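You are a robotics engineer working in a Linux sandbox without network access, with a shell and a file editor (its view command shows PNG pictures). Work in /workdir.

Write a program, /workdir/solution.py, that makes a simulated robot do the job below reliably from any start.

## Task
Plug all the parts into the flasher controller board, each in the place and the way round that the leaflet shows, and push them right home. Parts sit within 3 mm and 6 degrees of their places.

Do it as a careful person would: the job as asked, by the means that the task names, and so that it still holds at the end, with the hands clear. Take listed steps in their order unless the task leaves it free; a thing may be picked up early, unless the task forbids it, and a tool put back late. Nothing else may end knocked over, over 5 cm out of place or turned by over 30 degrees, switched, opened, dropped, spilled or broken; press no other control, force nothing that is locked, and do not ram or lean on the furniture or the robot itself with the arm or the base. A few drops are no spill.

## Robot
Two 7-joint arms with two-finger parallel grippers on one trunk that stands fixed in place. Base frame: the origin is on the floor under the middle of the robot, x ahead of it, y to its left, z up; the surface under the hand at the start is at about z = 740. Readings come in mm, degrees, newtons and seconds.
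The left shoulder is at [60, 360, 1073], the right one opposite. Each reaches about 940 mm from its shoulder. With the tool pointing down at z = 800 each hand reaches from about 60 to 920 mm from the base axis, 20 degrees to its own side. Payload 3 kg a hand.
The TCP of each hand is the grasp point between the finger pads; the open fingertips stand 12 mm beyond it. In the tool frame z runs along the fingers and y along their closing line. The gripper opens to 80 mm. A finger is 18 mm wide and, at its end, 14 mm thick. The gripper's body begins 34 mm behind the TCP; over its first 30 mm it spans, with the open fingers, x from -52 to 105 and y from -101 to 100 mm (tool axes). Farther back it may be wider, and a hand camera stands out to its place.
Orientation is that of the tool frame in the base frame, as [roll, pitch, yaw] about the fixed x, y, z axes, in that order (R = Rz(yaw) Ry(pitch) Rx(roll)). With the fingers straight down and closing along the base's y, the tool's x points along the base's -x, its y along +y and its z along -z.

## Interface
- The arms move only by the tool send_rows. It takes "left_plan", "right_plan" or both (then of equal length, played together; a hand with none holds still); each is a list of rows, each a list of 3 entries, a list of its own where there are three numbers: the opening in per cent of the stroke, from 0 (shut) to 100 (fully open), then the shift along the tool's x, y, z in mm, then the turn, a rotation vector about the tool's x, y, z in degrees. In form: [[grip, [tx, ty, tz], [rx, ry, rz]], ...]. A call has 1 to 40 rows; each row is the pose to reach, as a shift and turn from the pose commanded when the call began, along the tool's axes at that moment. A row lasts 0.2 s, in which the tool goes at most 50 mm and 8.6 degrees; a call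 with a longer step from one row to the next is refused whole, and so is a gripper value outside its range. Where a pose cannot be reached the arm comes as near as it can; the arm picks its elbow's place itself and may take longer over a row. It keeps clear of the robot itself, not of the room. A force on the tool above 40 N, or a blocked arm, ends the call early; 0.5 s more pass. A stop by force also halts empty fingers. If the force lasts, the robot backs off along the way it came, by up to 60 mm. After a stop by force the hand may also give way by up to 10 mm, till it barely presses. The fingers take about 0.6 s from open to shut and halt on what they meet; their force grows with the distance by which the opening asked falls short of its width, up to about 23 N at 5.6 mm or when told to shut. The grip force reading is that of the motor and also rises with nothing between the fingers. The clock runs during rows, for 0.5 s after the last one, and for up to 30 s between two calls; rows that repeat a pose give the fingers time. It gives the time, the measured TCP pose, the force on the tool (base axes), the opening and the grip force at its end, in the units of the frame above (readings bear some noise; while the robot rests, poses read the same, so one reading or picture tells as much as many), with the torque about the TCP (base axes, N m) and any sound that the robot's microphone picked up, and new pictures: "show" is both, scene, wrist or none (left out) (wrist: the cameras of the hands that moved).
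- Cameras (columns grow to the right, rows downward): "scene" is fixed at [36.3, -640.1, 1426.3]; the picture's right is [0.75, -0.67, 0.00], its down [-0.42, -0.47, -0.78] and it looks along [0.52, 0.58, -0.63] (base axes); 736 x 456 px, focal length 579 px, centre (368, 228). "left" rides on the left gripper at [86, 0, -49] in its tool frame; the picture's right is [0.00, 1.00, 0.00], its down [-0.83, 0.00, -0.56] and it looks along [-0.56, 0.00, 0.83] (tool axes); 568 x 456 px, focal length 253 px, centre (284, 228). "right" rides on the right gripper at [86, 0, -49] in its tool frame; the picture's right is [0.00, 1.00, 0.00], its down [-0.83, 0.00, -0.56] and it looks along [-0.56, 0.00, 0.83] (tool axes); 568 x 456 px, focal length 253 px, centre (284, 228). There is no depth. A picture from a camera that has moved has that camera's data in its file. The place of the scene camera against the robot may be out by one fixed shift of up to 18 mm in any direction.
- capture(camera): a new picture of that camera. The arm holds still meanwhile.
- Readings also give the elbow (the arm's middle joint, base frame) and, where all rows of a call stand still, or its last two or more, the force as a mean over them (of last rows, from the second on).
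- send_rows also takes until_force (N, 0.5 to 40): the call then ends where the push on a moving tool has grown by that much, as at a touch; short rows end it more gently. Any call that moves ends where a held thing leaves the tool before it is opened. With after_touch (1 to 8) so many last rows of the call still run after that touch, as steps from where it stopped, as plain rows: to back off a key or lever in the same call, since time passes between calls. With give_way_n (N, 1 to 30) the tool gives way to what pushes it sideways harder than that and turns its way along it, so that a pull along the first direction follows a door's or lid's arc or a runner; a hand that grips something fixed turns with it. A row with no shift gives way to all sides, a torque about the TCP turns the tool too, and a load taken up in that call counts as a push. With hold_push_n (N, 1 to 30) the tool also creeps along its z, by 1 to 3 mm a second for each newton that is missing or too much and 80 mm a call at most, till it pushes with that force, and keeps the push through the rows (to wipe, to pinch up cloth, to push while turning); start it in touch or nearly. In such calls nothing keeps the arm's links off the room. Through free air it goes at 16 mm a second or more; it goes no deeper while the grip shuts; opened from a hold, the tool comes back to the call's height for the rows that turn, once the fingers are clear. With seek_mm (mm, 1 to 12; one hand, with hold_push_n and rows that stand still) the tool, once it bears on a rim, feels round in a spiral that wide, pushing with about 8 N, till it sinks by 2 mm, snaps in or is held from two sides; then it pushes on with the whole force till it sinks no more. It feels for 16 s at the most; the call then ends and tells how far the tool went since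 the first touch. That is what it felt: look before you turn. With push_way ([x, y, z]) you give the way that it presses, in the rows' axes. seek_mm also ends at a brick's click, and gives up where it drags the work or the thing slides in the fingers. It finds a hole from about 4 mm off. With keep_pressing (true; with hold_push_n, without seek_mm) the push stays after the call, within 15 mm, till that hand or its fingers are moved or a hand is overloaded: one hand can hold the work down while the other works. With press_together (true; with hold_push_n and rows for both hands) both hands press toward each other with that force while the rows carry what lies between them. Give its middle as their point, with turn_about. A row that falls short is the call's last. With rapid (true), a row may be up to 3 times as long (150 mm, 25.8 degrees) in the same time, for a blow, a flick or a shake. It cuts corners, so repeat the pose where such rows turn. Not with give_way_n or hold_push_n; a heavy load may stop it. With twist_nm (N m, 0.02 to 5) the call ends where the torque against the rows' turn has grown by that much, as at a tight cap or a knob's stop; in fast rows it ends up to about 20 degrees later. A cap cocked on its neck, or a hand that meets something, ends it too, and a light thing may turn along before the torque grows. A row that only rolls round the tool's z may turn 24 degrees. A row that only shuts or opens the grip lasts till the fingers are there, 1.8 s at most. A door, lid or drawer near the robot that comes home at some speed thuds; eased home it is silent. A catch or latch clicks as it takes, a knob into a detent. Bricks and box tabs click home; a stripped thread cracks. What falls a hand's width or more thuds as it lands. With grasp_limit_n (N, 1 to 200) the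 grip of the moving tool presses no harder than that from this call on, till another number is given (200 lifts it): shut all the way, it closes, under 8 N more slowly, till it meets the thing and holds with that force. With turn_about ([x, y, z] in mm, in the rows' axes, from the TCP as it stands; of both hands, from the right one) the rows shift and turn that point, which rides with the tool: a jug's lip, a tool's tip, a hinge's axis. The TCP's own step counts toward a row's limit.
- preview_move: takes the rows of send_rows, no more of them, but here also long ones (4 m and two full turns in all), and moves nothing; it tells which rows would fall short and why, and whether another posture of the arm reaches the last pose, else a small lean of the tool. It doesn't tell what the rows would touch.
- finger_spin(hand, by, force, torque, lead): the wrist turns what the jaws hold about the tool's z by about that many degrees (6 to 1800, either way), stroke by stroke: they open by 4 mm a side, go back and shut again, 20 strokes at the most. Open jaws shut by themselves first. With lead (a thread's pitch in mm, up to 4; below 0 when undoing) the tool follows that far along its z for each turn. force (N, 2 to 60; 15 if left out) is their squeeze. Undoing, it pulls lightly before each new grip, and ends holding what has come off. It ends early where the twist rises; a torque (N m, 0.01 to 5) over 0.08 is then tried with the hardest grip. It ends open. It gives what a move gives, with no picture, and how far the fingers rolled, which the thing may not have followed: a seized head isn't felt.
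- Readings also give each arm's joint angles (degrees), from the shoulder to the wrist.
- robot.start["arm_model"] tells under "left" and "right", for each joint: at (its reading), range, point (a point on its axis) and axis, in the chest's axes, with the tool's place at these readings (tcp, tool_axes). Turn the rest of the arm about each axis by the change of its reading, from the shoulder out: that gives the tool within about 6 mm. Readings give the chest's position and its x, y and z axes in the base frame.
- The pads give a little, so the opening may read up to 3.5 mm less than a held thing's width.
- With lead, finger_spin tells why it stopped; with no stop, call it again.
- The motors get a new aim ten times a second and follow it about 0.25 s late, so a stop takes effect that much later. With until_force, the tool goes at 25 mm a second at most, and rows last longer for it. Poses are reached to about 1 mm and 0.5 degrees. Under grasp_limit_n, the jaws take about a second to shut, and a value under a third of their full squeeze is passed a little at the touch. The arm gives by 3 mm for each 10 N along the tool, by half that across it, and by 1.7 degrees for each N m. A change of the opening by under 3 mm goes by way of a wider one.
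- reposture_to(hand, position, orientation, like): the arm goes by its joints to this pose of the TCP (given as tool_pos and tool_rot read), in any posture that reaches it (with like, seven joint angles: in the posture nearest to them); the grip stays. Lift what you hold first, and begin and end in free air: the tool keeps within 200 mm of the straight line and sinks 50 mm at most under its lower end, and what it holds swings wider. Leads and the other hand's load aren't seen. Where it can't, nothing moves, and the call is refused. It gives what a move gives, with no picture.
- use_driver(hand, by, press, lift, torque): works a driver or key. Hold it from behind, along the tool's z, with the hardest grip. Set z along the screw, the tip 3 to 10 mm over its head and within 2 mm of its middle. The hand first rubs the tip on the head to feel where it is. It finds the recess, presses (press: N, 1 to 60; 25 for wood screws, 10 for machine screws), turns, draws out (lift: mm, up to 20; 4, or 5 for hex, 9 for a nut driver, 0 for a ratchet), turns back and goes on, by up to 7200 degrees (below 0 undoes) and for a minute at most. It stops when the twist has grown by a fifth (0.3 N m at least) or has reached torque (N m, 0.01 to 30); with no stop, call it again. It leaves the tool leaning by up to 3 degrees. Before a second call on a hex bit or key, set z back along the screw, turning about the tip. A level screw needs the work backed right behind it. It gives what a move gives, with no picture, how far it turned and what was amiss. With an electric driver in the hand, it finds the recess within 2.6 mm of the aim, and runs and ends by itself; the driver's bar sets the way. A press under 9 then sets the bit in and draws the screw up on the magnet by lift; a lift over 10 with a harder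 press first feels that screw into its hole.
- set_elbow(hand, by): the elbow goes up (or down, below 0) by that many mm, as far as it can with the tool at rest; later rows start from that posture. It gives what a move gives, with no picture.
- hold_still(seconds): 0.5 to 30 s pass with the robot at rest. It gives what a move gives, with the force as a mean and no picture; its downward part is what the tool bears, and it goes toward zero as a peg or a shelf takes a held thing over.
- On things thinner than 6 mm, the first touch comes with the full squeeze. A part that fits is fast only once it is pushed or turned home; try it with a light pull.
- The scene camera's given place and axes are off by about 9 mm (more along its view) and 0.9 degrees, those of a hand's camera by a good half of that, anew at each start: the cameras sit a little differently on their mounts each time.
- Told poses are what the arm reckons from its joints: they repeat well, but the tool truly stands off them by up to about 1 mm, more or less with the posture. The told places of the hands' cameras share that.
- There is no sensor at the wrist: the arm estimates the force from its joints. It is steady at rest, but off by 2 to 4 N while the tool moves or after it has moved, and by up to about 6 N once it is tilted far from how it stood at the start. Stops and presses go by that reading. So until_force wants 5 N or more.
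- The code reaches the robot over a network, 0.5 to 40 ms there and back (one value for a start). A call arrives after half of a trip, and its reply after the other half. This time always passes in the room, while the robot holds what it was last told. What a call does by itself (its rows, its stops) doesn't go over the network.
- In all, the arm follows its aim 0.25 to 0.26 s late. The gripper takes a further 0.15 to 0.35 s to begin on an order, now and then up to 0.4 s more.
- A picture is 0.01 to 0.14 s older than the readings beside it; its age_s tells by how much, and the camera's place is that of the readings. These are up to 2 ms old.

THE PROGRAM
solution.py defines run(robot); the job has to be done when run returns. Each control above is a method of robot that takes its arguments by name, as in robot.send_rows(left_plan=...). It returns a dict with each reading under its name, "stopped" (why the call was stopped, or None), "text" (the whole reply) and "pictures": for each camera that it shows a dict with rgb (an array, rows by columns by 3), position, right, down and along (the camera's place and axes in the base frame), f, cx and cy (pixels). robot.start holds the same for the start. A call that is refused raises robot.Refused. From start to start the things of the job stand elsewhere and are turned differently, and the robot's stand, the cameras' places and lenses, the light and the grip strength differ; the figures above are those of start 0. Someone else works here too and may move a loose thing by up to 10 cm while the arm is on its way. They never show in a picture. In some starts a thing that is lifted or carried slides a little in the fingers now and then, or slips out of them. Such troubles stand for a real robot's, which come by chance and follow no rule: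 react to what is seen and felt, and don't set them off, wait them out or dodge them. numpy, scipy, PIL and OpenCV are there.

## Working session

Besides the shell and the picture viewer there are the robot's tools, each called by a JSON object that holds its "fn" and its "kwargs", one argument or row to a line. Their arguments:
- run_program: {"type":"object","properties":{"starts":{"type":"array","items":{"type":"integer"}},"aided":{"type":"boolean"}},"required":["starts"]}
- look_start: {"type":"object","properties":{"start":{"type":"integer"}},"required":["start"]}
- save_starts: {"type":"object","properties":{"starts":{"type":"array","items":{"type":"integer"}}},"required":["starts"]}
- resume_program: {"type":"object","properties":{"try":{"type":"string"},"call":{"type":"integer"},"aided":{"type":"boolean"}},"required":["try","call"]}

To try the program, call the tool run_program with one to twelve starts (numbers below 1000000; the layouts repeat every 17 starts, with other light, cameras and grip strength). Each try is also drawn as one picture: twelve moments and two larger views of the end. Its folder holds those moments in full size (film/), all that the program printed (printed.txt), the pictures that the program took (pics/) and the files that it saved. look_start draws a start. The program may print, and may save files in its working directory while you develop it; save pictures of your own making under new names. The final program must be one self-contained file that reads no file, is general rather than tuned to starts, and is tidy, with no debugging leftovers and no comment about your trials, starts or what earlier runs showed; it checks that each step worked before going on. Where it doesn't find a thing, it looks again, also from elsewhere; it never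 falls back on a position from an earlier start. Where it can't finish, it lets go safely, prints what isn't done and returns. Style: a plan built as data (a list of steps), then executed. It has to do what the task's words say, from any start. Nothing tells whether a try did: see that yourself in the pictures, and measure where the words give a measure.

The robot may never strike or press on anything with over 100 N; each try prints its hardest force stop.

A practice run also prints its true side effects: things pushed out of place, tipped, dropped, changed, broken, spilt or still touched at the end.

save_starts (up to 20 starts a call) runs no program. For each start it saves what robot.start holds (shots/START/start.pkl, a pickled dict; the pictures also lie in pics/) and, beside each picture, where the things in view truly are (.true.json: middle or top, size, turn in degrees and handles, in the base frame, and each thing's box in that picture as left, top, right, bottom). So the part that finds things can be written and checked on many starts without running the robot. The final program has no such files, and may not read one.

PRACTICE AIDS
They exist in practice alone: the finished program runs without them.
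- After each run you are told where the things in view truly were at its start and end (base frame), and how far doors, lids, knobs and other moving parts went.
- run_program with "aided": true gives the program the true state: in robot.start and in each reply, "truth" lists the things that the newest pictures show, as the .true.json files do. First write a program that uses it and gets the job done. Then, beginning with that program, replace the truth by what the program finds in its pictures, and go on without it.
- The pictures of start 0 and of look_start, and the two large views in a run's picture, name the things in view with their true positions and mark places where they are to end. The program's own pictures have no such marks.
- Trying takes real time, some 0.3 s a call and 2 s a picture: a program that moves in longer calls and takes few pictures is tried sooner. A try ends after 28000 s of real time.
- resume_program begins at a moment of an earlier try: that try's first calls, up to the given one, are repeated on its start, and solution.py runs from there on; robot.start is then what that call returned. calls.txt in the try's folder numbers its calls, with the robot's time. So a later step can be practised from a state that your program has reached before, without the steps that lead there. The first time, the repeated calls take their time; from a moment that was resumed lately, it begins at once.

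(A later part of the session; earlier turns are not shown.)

View /workdir/tmp/a.png

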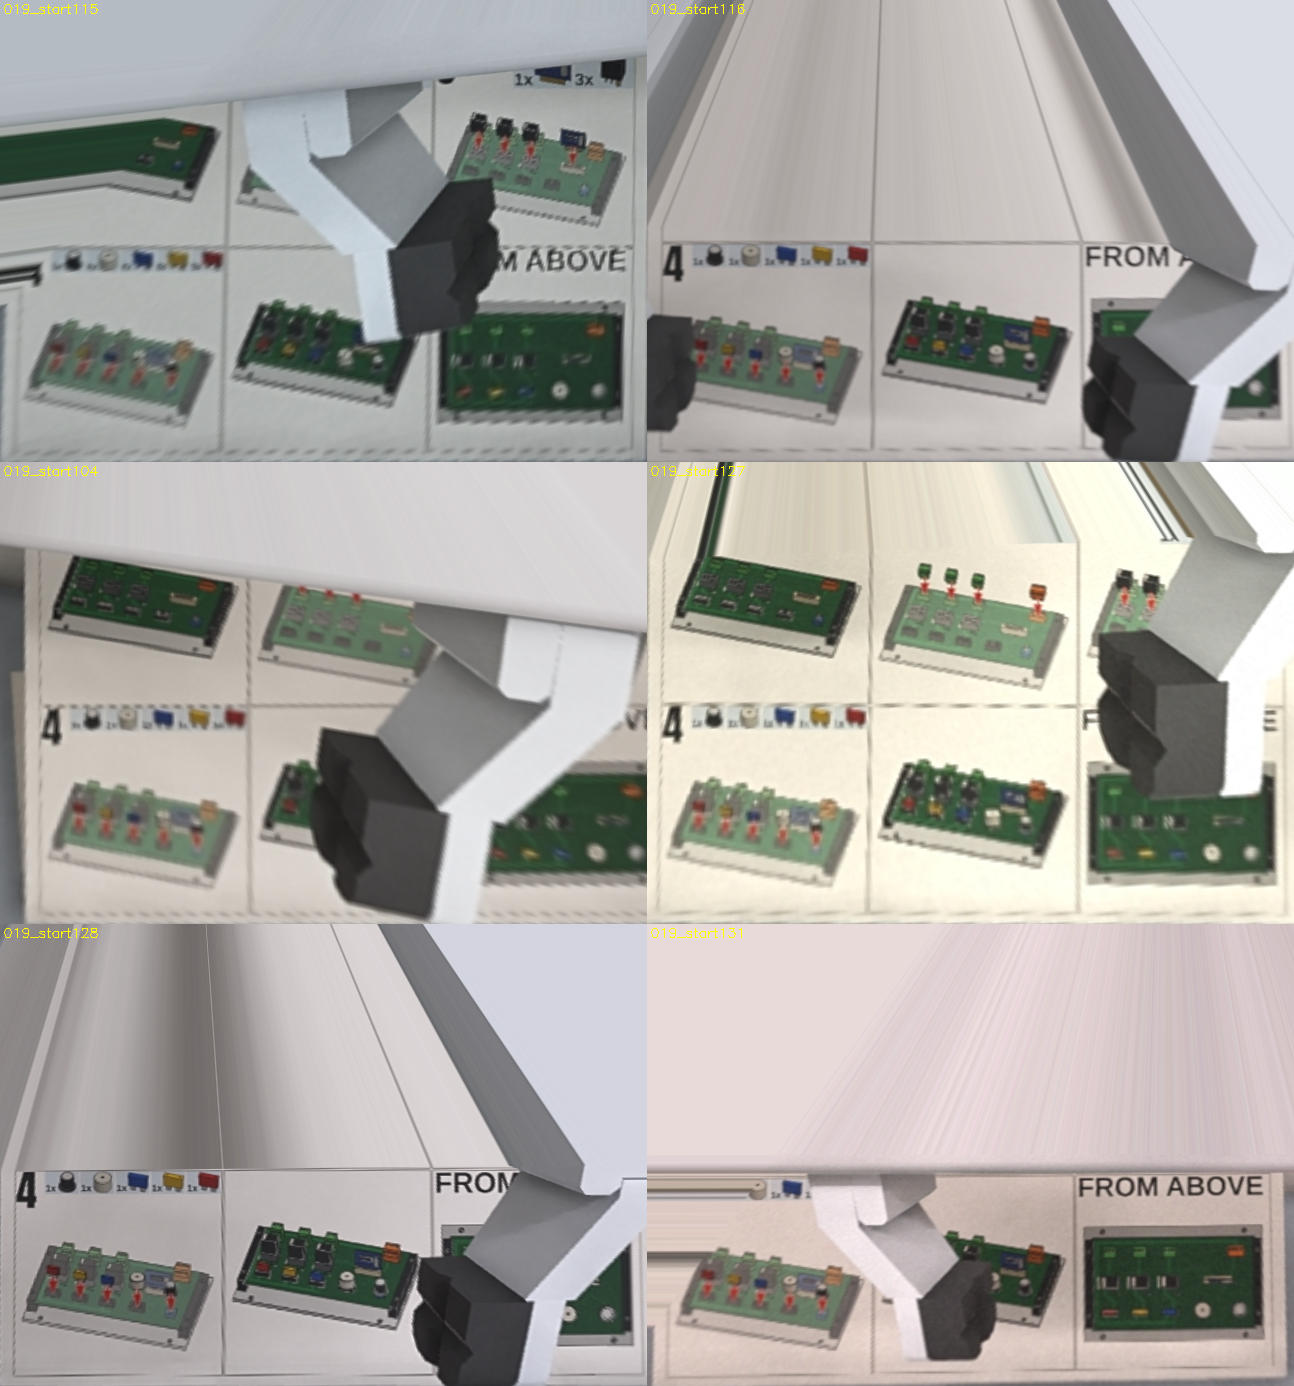

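```bash
cd /workdir; ls; wc -l src/*; cat dev/build.sh; cat src/j_job.py
```

```text
dev
pics
runs
shots
solution.py
src
start0
tmp
   167 src/a_geometry.py
   145 src/b_shapes.py
   136 src/c_kit.py
   251 src/d_vision.py
   171 src/e_scene.py
   278 src/f_parts.py
   238 src/g_arm.py
   394 src/h_plan.py
   269 src/i_look.py
   294 src/j_job.py
  2343 total
#!/bin/bash
cd /workdir && cat src/*.py > tmp/sol.py && if [ "$1" = install ]; then cat tmp/sol.py $2 > solution.py; fi


# ----------------------------------------------------------------------------------------------
# The job
# ----------------------------------------------------------------------------------------------

@dataclass(frozen=True)
class Step:
    kind: Kind
    socket: str

    def __str__(self):
        return f"{self.kind.name} into {self.socket}"


PLAN = [
    Step(ORANGE_PLUG, "12 V IN"), Step(GREEN_PLUG, "LAMP 1"), Step(GREEN_PLUG, "LAMP 2"), Step(GREEN_PLUG, "LAMP 3"),
    Step(CARD, "TIMER"), Step(RELAY, "RELAY 1"), Step(RELAY, "RELAY 2"), Step(RELAY, "RELAY 3"),
    Step(KNOB, "RATE"), Step(BUZZER, "BUZZER"),
    Step(BLUE_FUSE, "FUSE 3"), Step(YELLOW_FUSE, "FUSE 2"), Step(RED_FUSE, "FUSE 1"),
]

TOUCH, DRAG, PUSH = 6.0, 9.0, 23.0
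# How a held part may be off: across the camera's sight, slid down, and slid round the fingers' closing line.
OFFSETS = ((-2, 0, 0), (2, 0, 0), *itertools.product([0], (0, 3.5, 6, 8.5), (0, 12, -12, 24, -24)))


def found_in_hand(part, picture, others):
    """A held part where a picture from that hand shows it: about where it should be, unless it has clearly slid."""
    pivot, rivals = picture.tool @ shift(0, 0, 7), []
    sight = unit(part.centre - picture.eye)
    sideways, shows_height = unit(np.cross(sight, pivot[:3, 1])), sight[2] > -0.93
    for across, drop, swing in OFFSETS if shows_height else OFFSETS[:3]:
        where = shift(across * sideways - drop * Z) @ pivot @ turn(Y, swing) @ inverse(pivot) @ part.pose
        sigmas = (0.5, 0.002, 0.5, 0.2, 4 if drop or swing else 1.5, 0.1)
        rival = fit(part.at(where, doubt_of(where, sigmas, pivot)), [picture], others, (3, 2, 1.5))
        merit = 0.5 * agreement(rival, [picture], others) + 0.75 * edge_support(rival, [picture], others)
        rivals.append((merit - 0.07 * bool(drop or swing) - 0.004 * (abs(across) + drop) - 0.002 * abs(swing), rival))
    return max(rivals, key=lambda pair: pair[0])[1]


class Job(Workplace):
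    """tried: the tool's poses on the parts so far, so that one that came to nothing isn't tried again."""

    def __init__(self, robot, plan):
        super().__init__(robot, [step.kind for step in plan])
        self.tried = []

    def choose(self, step):
        """A part for a step and its next move, which is None if no such part can be pinched where it lies."""
        home = self.scene.home(step.socket)
        parts = sorted((part for part in self.scene.loose if part.kind is step.kind), key=lambda part: distance(part.pose, home))
        if not parts:
            raise Impasse("the part is nowhere to be seen")
        for part in parts:
            if part.kind is BUZZER and part.upright and not part.blades_seen:
                part = self.find_blades(part)
            move = Planner(self.scene, self.arms, part, step.socket, self.tried).next_move()
            if move:
                break
        return part, move

    def take(self, part, move):
        arm, grasp = move.arm, move.grasp
        self.set_out(move.course)
        arm.opening = grasp.opening
        self.go_over(arm, grasp.pick, left_out=part)
        self.tried.append(grasp.pick)
        seen = self.look_at(arm, part)
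        turned = np.linalg.norm(step_between(part.pose, seen.pose)[3:])
        if turned > 20 or math.dist(seen.centre, part.centre) > 8 or seen.blades_seen != part.blades_seen:
            raise Trouble("it doesn't lie as it did")
        swing = rotation_vector(seen.pose @ inverse(part.pose))[2]
        pick = shift(*seen.centre[:2], 0) @ turn(Z, swing) @ shift(*-part.centre[:2], 0) @ grasp.pick
        arm.move_to(raised(pick, HOVER - 15))
        if arm.feel(raised(pick, -4 * grasp.grounded), TOUCH, slowly=8, step=0.6):
            if not grasp.grounded or arm.tool[2, 3] > pick[2, 3] + 2.5:
                raise Trouble("the fingers met something")
            arm.move([raised(arm.tool, 1.0 if abs(tool_tilt(pick)) < 10 else 0.3)] * 2)
        held = inverse(arm.tool) @ seen.pose
        arm.grip(0)
        if not grasp.width - grasp.hold.thin - 3.5 < arm.width < max(grasp.width + 3.5, grasp.span + 1):
            raise Trouble(f"the fingers shut to {arm.width:.1f} mm")
        if arm.width < grasp.width + 1.5:
            held = pinched(held, grasp.hold)
        if arm.width < grasp.width - 3.5:
            held = held @ shift(0, 0, -grasp.hold.thin / 2)
        self.forget(seen)
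        arm.load = Load(seen.at(held), arm.width, arm.tool)
        arm.move_to(hover_over(arm.tool))

    def carry_to(self, arm, goal):
        """Brings the load over a goal, finds how it sits in the fingers, and gives the picture."""
        load = arm.load
        self.go_over(arm, load.tool_for(goal))
        arm.check_load()
        picture = arm.picture()
        load.part = load.part.at(inverse(picture.tool) @ found_in_hand(arm.held, picture, self.scene.things()).pose)
        if not has_room(load.tool_for(goal), finger_boxes(round(load.width)), self.scene):
            raise Trouble("it has turned in the fingers")
        return picture

    def lower(self, arm, put):
        """Lowers the load until it rests."""
        arm.move_to(raised(put, HOVER - 15))
        if arm.feel(raised(put, -2.5), TOUCH - 1, slowly=8):
            arm.move([raised(arm.tool, 0.3)])

    def let_go(self, arm):
        arm.load = None
        arm.grip(arm.width + RELEASE)
        arm.move_to(hover_over(arm.tool))

    def set_down(self, arm, goal):
        self.carry_to(arm, goal)
        self.lower(arm, arm.load.tool_for(goal))
        aside = arm.held.centre - apply(goal, arm.load.part.model.centre)
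        part = self.note(replace(arm.held, pose=shift(*aside[:2], 0) @ goal, blades_seen=False).settled_on(self.scene.level))
        self.let_go(arm)
        self.look_at(arm, part)

    def push_in(self, arm, goal):
        """Feels the load into its socket and pushes it home. Tells whether it snapped in."""
        put, depth = arm.load.tool_for(goal), arm.load.part.kind.depth
        arm.move_to(raised(put, HOVER - 15))
        arm.snapped = False
        arm.feel(raised(put, -2), TOUCH + 2, slowly=depth + 6)
        arm.check_load()
        height = arm.tool[2, 3] - put[2, 3]
        if not arm.snapped and height > depth - 1.4:
            arm.seek(PUSH, 3)
        elif not arm.snapped:
            arm.feel(raised(arm.tool, -height - 12), PUSH, slowly=25)
        return arm.snapped

    def plug_in(self, arm, step, goal):
        """Tries the load in its socket: as the board was found, then as the last picture shows it, then turned a little."""
        for by_picture, way in ((False, 0), (True, 0), (False, 1), (False, -1))[:4 if step.kind is BUZZER else 3]:
            picture = self.carry_to(arm, goal)
            correction = picture.tool @ inverse(self.registered(picture, [arm.held]).tool)
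            aim = goal @ turn(Z, 11 * way * (step.kind is BUZZER))
            if self.push_in(arm, correction @ aim if by_picture else aim):
                self.let_go(arm)
                return self.check_seat(arm, step, goal)
            arm.move_to(raised(arm.tool, 25))
        raise Impasse("it doesn't go in")

    def seat_of(self, arm, kind, goal):
        """A part as the hand above its socket sees it there, and whether it is right home."""
        home, pictures, others = Part(kind.model, goal, kind=kind, lead=1.0), [], self.scene.things()
        for picture in self.views_of(arm, home.centre):
            pictures.append(self.registered(picture, [home]))
            snug = fitted(loosened(home, (0.4, 0.4, 0.4, 0.7, 0.7, 0.7)), pictures, others)
            loose = max((fitted(loosened(home.at(raised(goal, height)), (1.5, 1.5, 2.5, 4, 4, 4)), pictures, others)
                         for height in (0, 4, 8)), key=lambda part: part.merit)
            for part in (loose, snug):
                miss = step_between(goal, part.pose)
                if (np.linalg.norm(miss[:3]) < 1.8 and np.linalg.norm(miss[3:]) < 5
                        and part.merit > max(loose.merit - 0.06, SURE - 0.05)):
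                    return part, True
        return loose, False

    def press_on(self, part, force, onward=np.zeros(3)):
        """Presses on the top of a part with the shut fingers, and may draw it onward. Gives the arm that did."""
        top = np.r_[part.centre[:2], apply(part.pose, part.model.corners)[:, 2].max() - 1]
        obstacles, fingers = self.scene.obstacles(), finger_boxes(0)
        ways = ((0, 0), (0, 4), (0, 8), (-20, 0), (20, 0), (35, 0))
        tools = [(min(comfort(shift(share * onward) @ tool, fingers, obstacles, self.scene.level) for share in (0.3, 0.6, 1))
                  - ahead / 4 - abs(tilt) / 10 - 3 * repeats(tool, self.tried), tool)
                 for yaw, (tilt, ahead) in itertools.product(range(0, 360, 15), ways)
                 for tool in [tool_pose(top + ahead * unit(onward), yaw, tilt) @ shift(9 * np.sign(tilt), 0, -FINGERTIP)]]
        found = self.best_visit(tools, fingers, self.arms)
        if not found:
            raise NoWay("there is no room for the fingers")
        arm, tool = found
        self.tried.append(tool)
        arm.grip(0)
        self.go_over(arm, tool)
        arm.feel(raised(tool, -part.kind.depth - 8), force, slowly=20)
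        if onward.any():
            arm.slide(onward, force)
        arm.move_to(hover_over(arm.tool))
        return arm

    def drag_clear(self, part, step):
        """Draws a part that can't be pinched where it lies into the open, and looks for it there."""
        drags = Planner(self.scene, self.arms, part, step.socket, self.tried).drags()
        self.forget(part)
        for onward in drags[:12]:
            with contextlib.suppress(NoWay):
                self.press_on(part, DRAG, onward)
                self.leads += [part.centre + onward, part.centre]
                return self.search()
        raise Impasse("there is no room for the fingers")

    def check_seat(self, arm, step, goal):
        """Enters a part as plugged in, if it is right home or can be pressed home."""
        part, at_home = self.seat_of(arm, step.kind, goal)
        miss = step_between(goal, part.pose)
        if not (at_home and arm.snapped) and part.merit > SURE and math.hypot(*miss[:2]) < 2 and np.linalg.norm(miss[3:]) < 20:
            part, at_home = self.seat_of(self.press_on(part, PUSH), step.kind, goal)
        if not at_home:
            self.leads.append(part.centre)
            if part.merit > SURE:
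                self.note(part)
            raise Trouble("it doesn't sit right")
        self.scene.placed[step.socket] = step.kind

    def put_back(self, arm):
        """Lowers a load with the hand as it was at the pick: where it came from or, if that was the board, on a spot."""
        scene, pick = self.scene, arm.load.pick
        if height_under([scene.board], [pick[:3, 3]])[0] > scene.level:
            height = pick[2, 3] + scene.level - arm.fingers.at(pick).lowest + 1
            tools = [(-number, shift(*spot[:2], height) @ turn(Z, yaw) @ pose(pick[:3, :3]))
                     for number, spot in enumerate(scene.spots(pick[:3, 3], scene.obstacles())) for yaw in range(0, 360, 45)]
            pick = (self.best_visit(tools, arm.fingers, [arm]) or (arm, pick))[1]
        self.go_over(arm, pick)
        self.lower(arm, pick)

    def free_hands(self):
        """Puts a load back or, failing that, down where it is, and lifts the hands clear."""
        for arm in self.arms:
            if arm.load:
                arm.grip(0)
                try:
                    if not arm.lost_load:
                        self.put_back(arm)
                except Trouble:
                    arm.feel(raised(arm.tool, self.scene.level - arm.fingers.at(arm.tool).lowest - 2), TOUCH)
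                self.leads.append(arm.held.centre)
                arm.load = None
            if arm.opening == 0:
                arm.grip(arm.width + RELEASE)
            if self.scene and arm.tool[2, 3] < self.scene.level + 80:
                arm.send(glide(arm.tool, hover_over(arm.tool), step=20))

    def advance(self, step):
        """Brings a part for a step one move nearer to its socket, or into it."""
        part, move = self.choose(step)
        if not move:
            self.drag_clear(part, step)
            return
        self.take(part, move)
        if move.plugs_in:
            self.plug_in(move.arm, step, move.goal)
        else:
            self.set_down(move.arm, move.goal)

    def carry_out(self, step):
        """Works on a step until it is done. After a trouble it frees the hands and finds what has gone missing."""
        for _ in range(10):
            try:
                self.advance(step)
            except Impasse:
                raise
            except Trouble as trouble:
                print(f"{step}: {trouble}")
                self.free_hands()
                if self.leads:
                    self.search()
            if step.socket in self.scene.placed:
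                return
        raise Impasse("it takes too many moves")

    def work_through(self, plan):
        """Does the steps in order, and gives those it had to leave. The bench is surveyed anew before one is left."""
        left, surveyed = [], False
        for step in plan:
            for _ in range(4):
                try:
                    if not surveyed:
                        self.free_hands()
                        self.survey()
                    self.carry_out(step)
                    surveyed = True
                    break
                except Trouble as trouble:
                    print(f"{step}: {trouble}")
                    surveyed = False
            else:
                left.append(step)
                self.needed.remove(step.kind)
                if len(left) > 2:
                    return left + plan[plan.index(step) + 1:]
        return left


def run(robot):
    job = Job(robot, PLAN)
    left = job.work_through(PLAN)
    with contextlib.suppress(Trouble):
        job.free_hands()
        job.park(*job.arms)
    print(f"Not done: {'; '.join(map(str, left))}" if left else "All the parts are plugged in.")
```

```bash
cd /workdir; cat src/a_geometry.py src/g_arm.py
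```

```text
"""Plugs the thirteen parts into the flasher controller board, in the leaflet's order.

Lengths are in mm and angles in degrees; a pose is a 4 x 4 matrix.
"""
import contextlib
import copy
import functools
import itertools
import math
import re
from dataclasses import dataclass, field, replace

import cv2
import numpy as np
from scipy.optimize import least_squares
from scipy.spatial import ConvexHull
from scipy.spatial.transform import Rotation

# ----------------------------------------------------------------------------------------------
# Geometry
# ----------------------------------------------------------------------------------------------

X, Y, Z = np.eye(3)


def pose(rotation=None, position=(0, 0, 0)):
    result = np.eye(4)
    if rotation is not None:
        result[:3, :3] = rotation
    result[:3, 3] = position
    return result


def shift(*position):
    return pose(position=np.ravel(position))


def rotation_by(vector):
    """The rotation matrix of a rotation vector."""
    return cv2.Rodrigues(np.radians(np.asarray(vector, float)))[0]


def rotation_vector(rotation):
    return Rotation.from_matrix(rotation[:3, :3]).as_rotvec(degrees=True)


def turn(axis, angle):
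    return pose(rotation_by(axis * angle))


def inverse(transform):
    back = transform[:3, :3].T
    return pose(back, -back @ transform[:3, 3])


def apply(transform, points):
    return np.asarray(points, float) @ transform[:3, :3].T + transform[:3, 3]


def nudged(transform, step):
    """The pose after a step (shift and rotation vector) along its own axes."""
    return transform @ pose(rotation_by(step[3:]), step[:3])


def step_between(first, second):
    relative = inverse(first) @ second
    return np.r_[relative[:3, 3], rotation_vector(relative)]


def adjoint(transform):
    """Takes a small step along a frame's own axes to the frame in which its pose is given."""
    rotation = transform[:3, :3]
    lever = np.radians(np.cross(transform[:3, 3], rotation.T).T)
    return np.block([[rotation, lever], [np.zeros((3, 3)), rotation]])


def unit(vectors):
    return vectors / (np.linalg.norm(vectors, axis=-1, keepdims=True) + 1e-12)


def dot(first, second):
    return np.sum(first * second, axis=-1)


def distance(first, second):
    return float(np.linalg.norm(first[:3, 3] - second[:3, 3]))


def wrap(angle):
    return (angle + 180) % 360 - 180


def bearing(vector):
    return math.degrees(math.atan2(vector[1], vector[0]))


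def angle_between(first, second):
    return math.degrees(math.acos(np.clip(first @ second, -1, 1)))


def tool_pose(position, yaw=0, tilt=0):
    """Fingers down; at yaw 0 the camera is on the robot's side, and a tilt above 0 raises it."""
    return shift(position) @ turn(Z, yaw) @ turn(Y, 180 + tilt)


def tool_yaw(tool):
    return bearing(tool[:3, 1]) - 90


def tool_tilt(tool):
    return math.degrees(math.atan2(tool[2, 0], -tool[2, 2]))


class Boxes:
    """A set of oriented boxes, for collision tests."""

    def __init__(self, centres=(), axes=(), halves=()):
        self.centres = np.reshape(centres, (-1, 3))
        self.axes = np.reshape(axes, (-1, 3, 3))
        self.halves = np.reshape(halves, (-1, 3))

    @classmethod
    def spanning(cls, *spans):
        """Boxes along the axes, each given as (x0, x1, y0, y1, z0, z1)."""
        spans = np.reshape(spans, (-1, 3, 2)).astype(float)
        return cls(spans.mean(2), np.tile(np.eye(3), (len(spans), 1, 1)), np.ptp(spans, axis=2) / 2)

    def at(self, transform):
        return Boxes(apply(transform, self.centres), transform[:3, :3] @ self.axes, self.halves)

    def __add__(self, other):
        return Boxes(np.vstack([self.centres, other.centres]), np.vstack([self.axes, other.axes]),
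                     np.vstack([self.halves, other.halves]))

    @property
    def lowest(self):
        return np.min(self.centres[:, 2] - dot(np.abs(self.axes[:, 2]), self.halves))

    def only(self, chosen):
        return Boxes(self.centres[chosen], self.axes[chosen], self.halves[chosen])

    def within(self, point, radius):
        return self.only(self.distances(point)[0] < radius)

    def distances(self, points):
        """How far each point is from each box."""
        local = (np.reshape(points, (-1, 3)) - self.centres[:, None]) @ self.axes
        beyond = np.maximum(np.abs(local) - self.halves[:, None], 0)
        return np.sqrt(np.einsum("bpi,bpi->pb", beyond, beyond))

    def gap(self, other, enough=30.0):
        """The least gap to another set, by separating axes; below 0 where they overlap."""
        reach = np.linalg.norm(self.halves, axis=1)[:, None] + enough
        mine, theirs = np.nonzero(other.distances(self.centres) < reach)
        if not len(mine):
            return enough
        a, b = self.axes[mine].transpose(0, 2, 1), other.axes[theirs].transpose(0, 2, 1)
        crossed = np.cross(a[:, :, None], b[:, None]).reshape(-1, 9, 3)
        length = np.linalg.norm(crossed, axis=2, keepdims=True)
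        crossed = np.where(length > 1e-3, crossed / (length + 1e-9), a[:, :1])
        ways = np.concatenate([a, b, crossed], axis=1)
        apart = np.abs(ways @ (other.centres[theirs] - self.centres[mine])[:, :, None])
        apart -= np.abs(ways @ self.axes[mine]) @ self.halves[mine][:, :, None]
        apart -= np.abs(ways @ other.axes[theirs]) @ other.halves[theirs][:, :, None]
        return min(enough, float(apart.max(axis=1).min()))




# ----------------------------------------------------------------------------------------------
# The arms
# ----------------------------------------------------------------------------------------------

class Trouble(Exception):
    """A step didn't work as planned."""


FULL_OPENING = 80.0
FINGERTIP = 12.0
CAMERA_PLACE = (86, 0, -49)
PAD_OUTLINE = np.float32([(9, -6), (9, FINGERTIP), (-9, FINGERTIP), (-9, -6)])
HAND_BODY = (Boxes.spanning((-22, 22, -102, 102, -42, -34), (-32, 32, -102, 102, -126, -40),
                            (-52, -28, -16, 16, -86, -46), (-50, 50, -50, 50, -270, -126))
             + Boxes.spanning((-26, 0, -15, 15, -26, 0), (-90, -26, -9, 9, -22, 2)).at(shift(99, 0, -49) @ turn(Y, -34)))
TRUNK = Boxes.spanning((-200, 150, -220, 220, 0, 1500))
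LINK_RADIUS = 62.0
READY_HEIGHT = 1000.0
PARKED_JOINTS = (-30, -26, 0, 148, 0, 58, -30)
# Ways to hold the upper arm, the most natural first: where it leans to, from the arm's plane, and how far.
LEANS = ((0, 0), (-40, 25), (40, 25), (-40, -25), (40, -25), (-75, 40), (75, 40), (-75, -40), (75, -40))


@functools.lru_cache(maxsize=None)
def finger_boxes(opening):
    slices = ((9, 0, 14, -7, FINGERTIP), (10.5, 2, 21, -14, -3), (10.5, 2, 28, -34, -14))
    return Boxes.spanning(*((-x, x, *sorted((side * (opening / 2 + inner), side * (opening / 2 + outer))), low, high)
                            for x, inner, outer, low, high in slices for side in (-1, 1)))


def glide(start, end, swing=None, step=45.0, angle=8.0):
    """Poses from one to another, easing in and out; swing is the change of yaw, the short way if None."""
    swing = wrap(tool_yaw(end) - tool_yaw(start)) if swing is None else swing
    travel, rest = end[:3, 3] - start[:3, 3], rotation_vector(inverse(turn(Z, swing) @ start) @ end)
    count = math.ceil(max(np.linalg.norm(travel) / step, math.hypot(swing, np.linalg.norm(rest)) / angle) - 0.001)
    speeds = np.r_[0.5, np.ones(count - 1), 0.5] if count else []
    return [pose(rotation_by(Z * swing * share) @ start[:3, :3] @ rotation_by(rest * share), start[:3, 3] + travel * share)
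            for share in np.cumsum(speeds) / count]


def raised(tool, height):
    return shift(0, 0, height) @ tool


class Linkage:
    """An arm's joints, to tell ahead how it will follow a path. Each row of joint angles is one posture."""

    def __init__(self, model, chest):
        self.rest, self.limits = np.array(model["at"]), np.array(model["range"])
        self.limits[3, 0] = 22
        points, axes = apply(chest, [*model["point"], model["tcp"]]), unit(np.array(model["axis"]) @ chest[:3, :3].T)
        self.shoulder, self.spans, self.axes = points[0], np.diff(points, axis=0), axes
        self.crosses = np.cross(np.eye(3), axes[:, None])
        self.tool_axes = chest[:3, :3] @ Rotation.from_matrix(np.transpose(model["tool_axes"])).as_matrix()

    def posed(self, joints):
        """The tool's axes, a point on each joint's axis followed by the TCP, and the joints' axes."""
        angles = np.radians(joints - self.rest)[..., None, None]
        turns = np.eye(3) + np.sin(angles) * self.crosses + (1 - np.cos(angles)) * (self.crosses @ self.crosses)
        rotations = np.stack(list(itertools.accumulate(turns.swapaxes(0, 1), np.matmul)), axis=1)
        spans, axes = (np.einsum("nkij,kj->nki", rotations, vectors) for vectors in (self.spans, self.axes))
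        points = self.shoulder + np.insert(spans.cumsum(1), 0, 0, axis=1)
        return rotations[:, -1] @ self.tool_axes, points, axes

    def solve(self, joints, target, rounds):
        """Takes postures to a pose with the least turning of the joints, as the arm does. Tells which got there."""
        for _ in range(rounds):
            rotation, points, axes = self.posed(joints)
            miss = np.c_[(target[:3, 3] - points[:, -1]) / 1000, np.cross(rotation, target[:3, :3], axis=-2).sum(-1) / 2]
            slopes = np.dstack([np.cross(axes, points[:, -1:] - points[:, :-1]) / 1000, axes])
            step = slopes @ np.linalg.solve(slopes.swapaxes(1, 2) @ slopes + 1e-6 * np.eye(6), miss[..., None])
            joints = joints + np.degrees(step[..., 0]).clip(-25, 25)
        return joints, np.abs(miss).max(1) < 0.002

    def spare(self, joints):
        """How far each posture is from the end of a joint's range."""
        return np.minimum(joints - self.limits[:, 0], self.limits[:, 1] - joints).min(1)

    def links(self, joints):
        """The middles of balls that cover the forearm and the wrist."""
        points = self.posed(joints)[1]
        return np.linspace(points[:, 3], points[:, 4], 5, axis=1)[:, 2:]


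@dataclass(eq=False)
class Camera:
    """A hand's camera: its told and its true pose on the tool, and its colour cast."""
    told: np.ndarray
    mount: np.ndarray
    tint: np.ndarray = 1.0
    pad_point: np.ndarray = None


def told_pose(shot):
    axes = np.transpose([shot["right"], shot["down"], shot["along"]])
    return pose(Rotation.from_matrix(axes).as_matrix(), shot["position"])


@dataclass(eq=False)
class Load:
    """A part in a hand, its pose in the tool's axes; the width at which it was pinched, and the tool's pose then."""
    part: Part
    width: float
    pick: np.ndarray

    def tool_for(self, goal):
        return goal @ inverse(self.part.pose)


class Arm:
    """One arm.

    reading: the robot's latest reply, which both arms share.
    snapped: whether a part was heard to snap into its socket, and not to pop out again.
    """

    def __init__(self, robot, name, reading):
        self.robot, self.name, self.reading = robot, name, reading
        self.side = 1 if name == "left" else -1
        chest = pose(np.transpose(reading["chest axes"]), reading["chest position"])
        self.linkage = Linkage(robot.start["arm_model"][name], chest)
        self.camera = Camera(*[inverse(self.tool) @ told_pose(robot.start["pictures"][name])] * 2)
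        self.opening, self.load, self.snapped = FULL_OPENING, None, False
        self.parking = tool_pose((400, 560 * self.side, 1050))
        self.keep_out = Boxes.spanning((150, 520, *about(-560 * self.side, 260), 1020, 1700))

    @property
    def tool(self):
        rotation = Rotation.from_euler("xyz", self.reading[f"{self.name}_tool_rot"], degrees=True)
        return pose(rotation.as_matrix(), self.reading[f"{self.name}_tool_pos"])

    @property
    def joints(self):
        return np.array(self.reading[f"{self.name}_joint angles"])

    @property
    def width(self):
        return self.reading[f"{self.name}_width"]

    @property
    def fingers(self):
        """The boxes of the fingers and of what they hold, in the tool's axes."""
        return finger_boxes(round(max(self.opening, self.width))) + (self.load.part.boxes if self.load else Boxes())

    @property
    def held(self):
        """The part in the hand, as it stands in the room."""
        return self.load.part.at(self.tool @ self.load.part.pose)

    @property
    def lost_load(self):
        return self.width < min(self.load.width - 2.5, 1.0)

    def check_load(self):
        if self.lost_load:
            raise Trouble("it slipped out of the fingers")

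    def reaches(self, tool):
        """Whether the wrist, which lies to one side of the tool's axis, would be within the arm's length."""
        x, y, z = apply(inverse(tool), self.linkage.shoulder)
        return math.hypot(math.hypot(x, y) - 88, z + 207) < 716

    def ready_for(self, tool):
        """The pose, high over the bench, from which the hand sets out for another and to which it goes back."""
        return tool_pose((500, self.side * np.clip(self.side * tool[1, 3], 60, 400), READY_HEIGHT), tool_yaw(tool))

    def postures_at(self, tool):
        """Postures with the fingers pointing about down at a pose, the most natural first."""
        heading = -self.side * bearing(tool[:3, 3] - self.linkage.shoulder)
        roll = wrap(heading + self.side * tool_yaw(tool) + 45) - 45
        guesses = [(heading + way, lean, -way, 120, 0, 60, roll + turns) for turns in (0, -360, 360) for way, lean in LEANS
                   if abs(roll + turns + 45) < 215]
        joints, reached = self.linkage.solve(np.array(guesses), tool, 8)
        return joints[reached & (self.linkage.spare(joints) > 8)]

    def call(self, control, **arguments):
        """One call of the robot's. Gives why it stopped, or None."""
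        try:
            reply = control(**arguments)
        except self.robot.Refused as refusal:
            raise Trouble(f"a move was refused: {refusal}") from refusal
        self.reading.update(reply)
        for sound in re.findall("snap|pop", str(reply.get("heard", ""))):
            self.snapped = sound == "snap"
        return reply["stopped"]

    def send(self, poses, **options):
        """Takes the tool through poses in one call."""
        steps, grip = [step_between(self.tool, where).tolist() for where in poses], 100 * self.opening / FULL_OPENING
        return self.call(self.robot.send_rows, **{f"{self.name}_plan": [[grip, step[:3], step[3:]] for step in steps]}, **options)

    def reposture(self, tool, joints):
        """Goes to a pose by the joints, which undoes the drift that they gather from move to move."""
        orientation = Rotation.from_matrix(tool[:3, :3]).as_euler("xyz", degrees=True)
        if self.call(self.robot.reposture_to, hand=self.name, position=tool[:3, 3].tolist(),
                     orientation=orientation.tolist(), like=[float(angle) for angle in joints]):
            raise Trouble(f"the {self.name} arm was held up")

    def move(self, path):
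        """Goes along a path in free air."""
        while path:
            turned = np.array([np.linalg.norm(step_between(self.tool, where)[3:]) for where in path[:40]])
            count = len(turned) if turned.max() < 165 else int(np.argmax(turned >= 165))
            stopped, end = self.send(path[:count]), path[count - 1]
            if not stopped and 3 < distance(self.tool, end) < 20:
                stopped = self.send(glide(self.tool, end))
            if stopped or distance(self.tool, end) > 6:
                raise Trouble(f"the {self.name} arm was held up: {stopped or 'out of reach'}")
            path = path[count:]

    def move_to(self, target):
        """Goes straight to a pose close by."""
        self.move(glide(self.tool, target, step=20, angle=5))

    def feel(self, target, force, slowly=4.0, step=1.2):
        """Goes up or down to a pose, the last stretch slowly. Tells whether it met that force on the way."""
        before = raised(target, np.clip(self.tool[2, 3] - target[2, 3], -slowly, slowly))
        path = glide(self.tool, before, step=5, angle=2) + glide(before, target, step=step)
        return self.send(path[:40] or [target], until_force=force) is not None

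    def seek(self, force, radius):
        """Feels round for the hole under what it holds, and pushes down into it."""
        self.send([self.tool] * 2, hold_push_n=force, seek_mm=radius, push_way=(-self.tool[2, :3]).tolist())

    def slide(self, by, force):
        """Goes sideways while it keeps pushing down."""
        self.send(glide(self.tool, shift(by) @ self.tool, step=4), hold_push_n=force, push_way=(-self.tool[2, :3]).tolist())

    def grip(self, opening):
        self.opening = float(np.clip(opening, 0, FULL_OPENING))
        if self.send([self.tool] * 2):
            self.send([self.tool] * 2)

    def picture(self):
        shot = self.robot.capture(camera=self.name)["pictures"][self.name]
        return Picture(shot, self.camera, told_pose(shot) @ inverse(self.camera.told), self.width)
```

```bash
cd /workdir; cat src/i_look.py
```

```text
# ----------------------------------------------------------------------------------------------
# Looking over the bench
# ----------------------------------------------------------------------------------------------

# A camera's places about a point on the bench, for the left arm: ahead, to the left, height, yaw and tilt.
TOUR = ((-110, 290, 280, 0, 34), (0, 290, 270, 0, 12), (0, 140, 270, 0, 12), (-110, 130, 280, 0, 34),
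        (-110, -10, 240, 0, 25), (-60, 110, 200, -60, 10))
CLOSE_VIEWS = ((-30, 0, 200, 0, 25), (-95, 25, 155, -15, 0), (-15, 80, 165, -80, 8),
               (-140, -20, 160, 10, -8), (-120, 80, 150, -35, -10), (-200, 30, 170, -10, -15))
# The hand's poses for seeing under a buzzer, the best first: tilt, height, and how far back it stays.
PEEKS = ((-30, 28, 0), (-30, 28, 40), (-20, 20, 40), (-10, 15, 80), (-30, 42, 20))
PEEK_OPENING = 50
WORK_AREA = (420, 270)
SURE = 0.5


class NoWay(Trouble):
    """An arm can't get to a pose."""


class Impasse(Trouble):
    """A step can't go on without a new survey."""


def camera_at(position, yaw, tilt):
    """The tool's pose that puts its camera at a place."""
    return shift(position - apply(tool_pose((0, 0, 0), yaw, tilt), CAMERA_PLACE)) @ tool_pose((0, 0, 0), yaw, tilt)


def loosened(part, sigmas):
    """The thing as a guess, with deviations along the base's axes about its middle."""
    if getattr(part, "kind", None) in (KNOB, BUZZER) and part.upright:
        sigmas = (*sigmas[:5], 0.01)
    return replace(part, doubt=doubt_of(part.pose, sigmas, shift(part.centre)))


class Workplace:
    """The two arms, of which one works while the other is parked, and what they have seen.

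    leads: places where a part that is missing is likeliest to be.
    """

    def __init__(self, robot, needed):
        reading = dict(robot.start)
        self.arms = [Arm(robot, name, reading) for name in ("left", "right")]
        self.needed, self.scene, self.leads = needed, None, []

    def withdraw(self, arm):
        """Takes a hand up to its ready pose; while there is no course to it, up and back a little at a time."""
        for _ in range(6):
            if self.scene and arm.tool[2, 3] < READY_HEIGHT - 10:
                course = Course.from_here(arm, self.scene).away(arm.fingers)
                if course:
                    arm.move(course.path[1:])
                else:
                    arm.send(glide(arm.tool, shift(-15, 0, 35) @ arm.tool, step=15))

    def park(self, *arms):
        for arm in arms:
            if distance(arm.tool, arm.parking) > 20:
                self.withdraw(arm)
                arm.reposture(arm.parking, PARKED_JOINTS)

    def switch_to(self, arm):
        self.park(self.arms[self.arms[0] is arm])

    def set_out(self, course):
        """Brings an arm into the posture in which a course begins; by way of the parking pose if need be."""
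        arm = course.arm
        self.switch_to(arm)
        self.withdraw(arm)
        try:
            arm.reposture(course.path[0], course.first[0])
        except Trouble:
            self.park(arm)
            arm.reposture(course.path[0], course.first[0])

    def go(self, arm, goal, dip=0.0, left_out=None):
        """Takes a hand to a pose through free air, in another posture if need be."""
        self.switch_to(arm)
        course = Course.from_here(arm, self.scene, left_out).to(goal, arm.fingers, dip)
        if not course:
            course = Course.afresh(arm, self.scene, goal, left_out).to(goal, arm.fingers, dip)
            if not course:
                raise NoWay(f"the {arm.name} arm has no way there")
            self.set_out(course)
        arm.move(course.path[1:])

    def go_over(self, arm, tool, left_out=None):
        self.go(arm, hover_over(tool), HOVER, left_out)

    def views_about(self, arm, point, views):
        """Pictures of a point, as they are asked for, from those of the camera's places that the hand can get to."""
        arm.opening, foot = FULL_OPENING, np.r_[point[:2], self.scene.level]
        for ahead, aside, height, yaw, tilt in views:
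            with contextlib.suppress(NoWay):
                self.go(arm, camera_at(foot + (ahead, aside * arm.side, height), yaw * arm.side, tilt))
                yield arm.picture()

    def views_of(self, arm, point):
        """Pictures of a point under a hand, as they are asked for: from where it is, then from either side."""
        yaw, tilt = tool_yaw(arm.tool), np.clip(tool_tilt(arm.tool), -30, 10)
        yield arm.picture()
        for swing in (40, -40):
            course = Course.from_here(arm, self.scene).to(tool_pose(point + 70 * Z, yaw + swing, tilt), arm.fingers)
            if course:
                arm.move(course.path[1:])
                yield arm.picture()

    def best_visit(self, rated_tools, fingers, arms):
        """The best arm and pose among rated poses, with room and reach taken into account; or None."""
        obstacles = self.scene.obstacles()
        roomy = [(rating + comfort(tool, fingers, obstacles, self.scene.level), tool) for rating, tool in rated_tools]
        options = sorted(((rating - awkwardness(arm, tool), arm, tool) for rating, tool in roomy for arm in arms
                          if rating > -np.inf and arm.reaches(tool)), key=lambda option: -option[0])
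        return next(((arm, tool) for _, arm, tool in options[:40]
                     if Course.afresh(arm, self.scene, tool).over(tool, fingers)), None)

    def first_look(self):
        """Finds the board from high up, and gives the pictures."""
        for ahead, aside, height, tilt in ((520, 260, 1200, 25), (400, 200, 1150, 10), (560, 200, 1150, 34)):
            pictures = []
            for arm in self.arms:
                tool = camera_at((ahead, aside * arm.side, height), 0, tilt)
                self.withdraw(arm)
                arm.reposture(tool, arm.postures_at(tool)[0])
                if arm.opening < FULL_OPENING:
                    arm.grip(FULL_OPENING)
                pictures.append(arm.picture())
            board = next(filter(None, map(find_board, pictures)), None)
            if board:
                self.scene = Scene(board, self.scene.placed if self.scene else {})
                for picture in pictures:
                    picture.camera.tint = tint_of(picture, board)
                    picture.develop()
                self.scene.fittings = find_fittings(pictures, board, self.scene.bench)
                return pictures
        raise Trouble("the board is nowhere to be seen")

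    def survey(self):
        """Calibrates the cameras and finds what is on the bench."""
        pictures = self.first_look()
        for arm in self.arms:
            pictures += self.views_about(arm, self.scene.board.pose[:3, 3], TOUR)
        yaws = bearing(self.scene.board.pose[:3, 0]) + np.arange(-4, 5, 2)
        sightings = [(picture, inverse(picture.pose) @ board.pose, board.doubt) for picture in pictures
                     if self.scene.board_shows_in(picture) for board in [find_board(picture, yaws)] if board]
        if len(sightings) < 3:
            raise Trouble("the board shows in too few pictures")
        calibrate(sightings)
        for arm in self.arms:
            centre_on_pads(arm.camera, pictures)
        self.scene = Scene(Thing(BOARD, calibrate(sightings)), self.scene.placed)
        self.take_stock(pictures)
        self.search()

    def take_stock(self, pictures):
        scene = self.scene
        scene.fittings = find_fittings(pictures, scene.board, scene.bench)
        self.leads = self.look_for_missing(pictures)
        solid = [thing for thing in scene.things(scene.bench) if thing.model is not TAPE]
        scene.clutter, scene.free = map_clutter(pictures, scene.bench, solid)

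    def in_work_area(self, place):
        return np.all(np.abs(apply(inverse(self.scene.board.pose), place)[:2]) < WORK_AREA)

    def note(self, part, instead_of=None):
        """Enters a part in the scene."""
        scene = self.scene
        scene.loose = [other for other in scene.loose if other is not instead_of] + [part]
        scene.clutter = scene.clutter.only(scene.clutter.distances(part.centre)[0] > part.model.radius + CELL)
        return part

    def forget(self, part):
        self.scene.loose = [other for other in self.scene.loose if other is not part]

    def missing(self):
        """The kinds of which fewer parts are known than needed."""
        known = [*self.scene.placed.values(), *(part.kind for part in self.scene.loose)]
        return [kind for kind in KINDS if known.count(kind) < self.needed.count(kind)]

    def look_for_missing(self, pictures, aim=None):
        """Enters the missing parts that the pictures show, and gives the places where they leave doubt."""
        doubts = []
        for part in find_parts(self.missing(), pictures, self.scene.things(), self.in_work_area):
            glimpsed = aim is not None and math.dist(part.centre[:2], aim[:2]) > 50
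            if part.merit <= SURE + 0.25 * glimpsed:
                doubts.append(part.centre)
            elif part.kind in self.missing():
                self.note(part)
        return doubts

    def search(self):
        """Looks for the missing parts from close by: at the leads, on the holders, then all over."""
        places = [*self.leads, *(thing.centre for thing in self.scene.fittings if thing.model is HOLDER)]
        grid = apply(self.scene.board.pose, list(itertools.product((-330, -110, 110, 330), (-170, 0, 160), [0])))
        places += sorted(grid, key=lambda place: np.linalg.norm(place - [*places, grid[0]][0]))
        visited, self.leads = [], []
        while places and self.missing() and len(visited) < 30:
            aim = places.pop(0)
            if all(math.dist(aim[:2], other[:2]) > 30 for other in visited):
                visited.append(aim)
                views = self.views_about(self.arms[int(aim[1] < 0)], aim, CLOSE_VIEWS)
                places[:0] = self.look_for_missing(list(itertools.islice(views, 3)), aim)

    def look_at(self, arm, part):
        """Checks that a part under a hand lies where it should, and gives it as seen from there."""
        pictures, others = [], self.scene.things(part)
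        for picture in self.views_of(arm, part.centre):
            pictures.append(picture)
            seen = fitted(loosened(part, (2.5, 2.5, 0.5, 1, 1, 4)), pictures, others)
            if not 0.3 < seen.merit < 0.62:
                break
        else:
            rivals = find_parts([part.kind], pictures, others, lambda place: math.dist(place, part.centre) < 25)
            seen = next((rival for rival in rivals if rival.merit > max(seen.merit, SURE) + 0.1), seen)
        if seen.merit < SURE - 0.05:
            self.forget(part)
            self.leads.append(part.centre)
            raise Trouble("it isn't where it was")
        if len(pictures) > 1:
            self.go(arm, pictures[0].tool, HOVER)
        seen.blades_seen &= np.linalg.norm(seen.centre - part.centre) < 3.5
        return self.note(seen, instead_of=part)

    def registered(self, picture, others):
        """The picture with its hand's pose corrected by where it shows the board."""
        board, around = self.scene.board, [*self.scene.things(self.scene.board), *others]
        found = fit(loosened(board, (2, 2, 2, 0.3, 0.3, 0.5)), [picture], around, (7, 4, 2, 1.5))
        if edge_support(found, [picture], around) < 0.2:
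            raise Impasse("the board isn't where it was")
        return picture.taken_from(board.pose @ inverse(found.pose) @ picture.tool)

    def peeks(self, buzzer, taken, yaw):
        """Rated poses with a clear sight of a buzzer's blades, new in direction and best at a slant to that yaw."""
        others, foot = self.scene.things(buzzer), np.r_[buzzer.centre[:2], buzzer.foot]
        for (rank, (tilt, height, back)), way in itertools.product(enumerate(PEEKS), range(0, 360, 15)):
            tool = shift(foot + height * Z) @ turn(Z, way) @ tool_pose((-back, 0, 0), 0, tilt)
            sight = foot + 2 * Z - apply(tool, CAMERA_PLACE)
            clear = cast(others, apply(tool, CAMERA_PLACE), unit(sight)[None])[0][0] > np.linalg.norm(sight)
            if clear and all(abs(wrap(way - tool_yaw(other))) > 20 for other in taken):
                slant = abs(abs(wrap(2 * (way - yaw))) / 2 - 30) if taken else 0
                yield -0.7 * rank - slant / 20 - (abs(wrap(way - tool_yaw(taken[-1]))) / 150 if taken else 0), tool

    def find_blades(self, buzzer):
        """Looks under a standing buzzer from several sides, and gives it with its yaw if that shows."""
        evidence, taken, margin = np.zeros(len(BLADE_YAWS)), [], 0.0
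        while len(taken) < 5 and (len(taken) < 2 or margin < 0.3):
            peeks = self.peeks(buzzer, taken, BLADE_YAWS[evidence.argmax()])
            found = self.best_visit(peeks, finger_boxes(PEEK_OPENING), self.arms)
            if not found:
                break
            arm, tool = found
            arm.opening = PEEK_OPENING
            self.go_over(arm, tool)
            before, buzzer = buzzer, self.look_at(arm, buzzer)
            if np.linalg.norm(buzzer.centre - before.centre) > 5:
                raise Trouble("it has been moved")
            if arm.feel(tool, 8, slowly=0):
                raise Trouble("the hand met something")
            picture, others = arm.picture(), self.scene.things(buzzer)
            arm.move_to(hover_over(tool))
            evidence += blade_evidence(fit(loosened(buzzer, (1.5, 1.5, 0.5, 0.5, 0.5, 0)), [picture], others), picture, others)
            taken.append(tool)
            margin = evidence.max() - evidence[np.abs(wrap(2 * (BLADE_YAWS - BLADE_YAWS[evidence.argmax()]))) > 18].max()
        where = shift(buzzer.pose[:3, 3]) @ turn(Z, BLADE_YAWS[evidence.argmax()])
        return self.note(replace(buzzer, pose=where, blades_seen=margin > (0.12 if len(taken) > 1 else 0.3)), instead_of=buzzer)
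```

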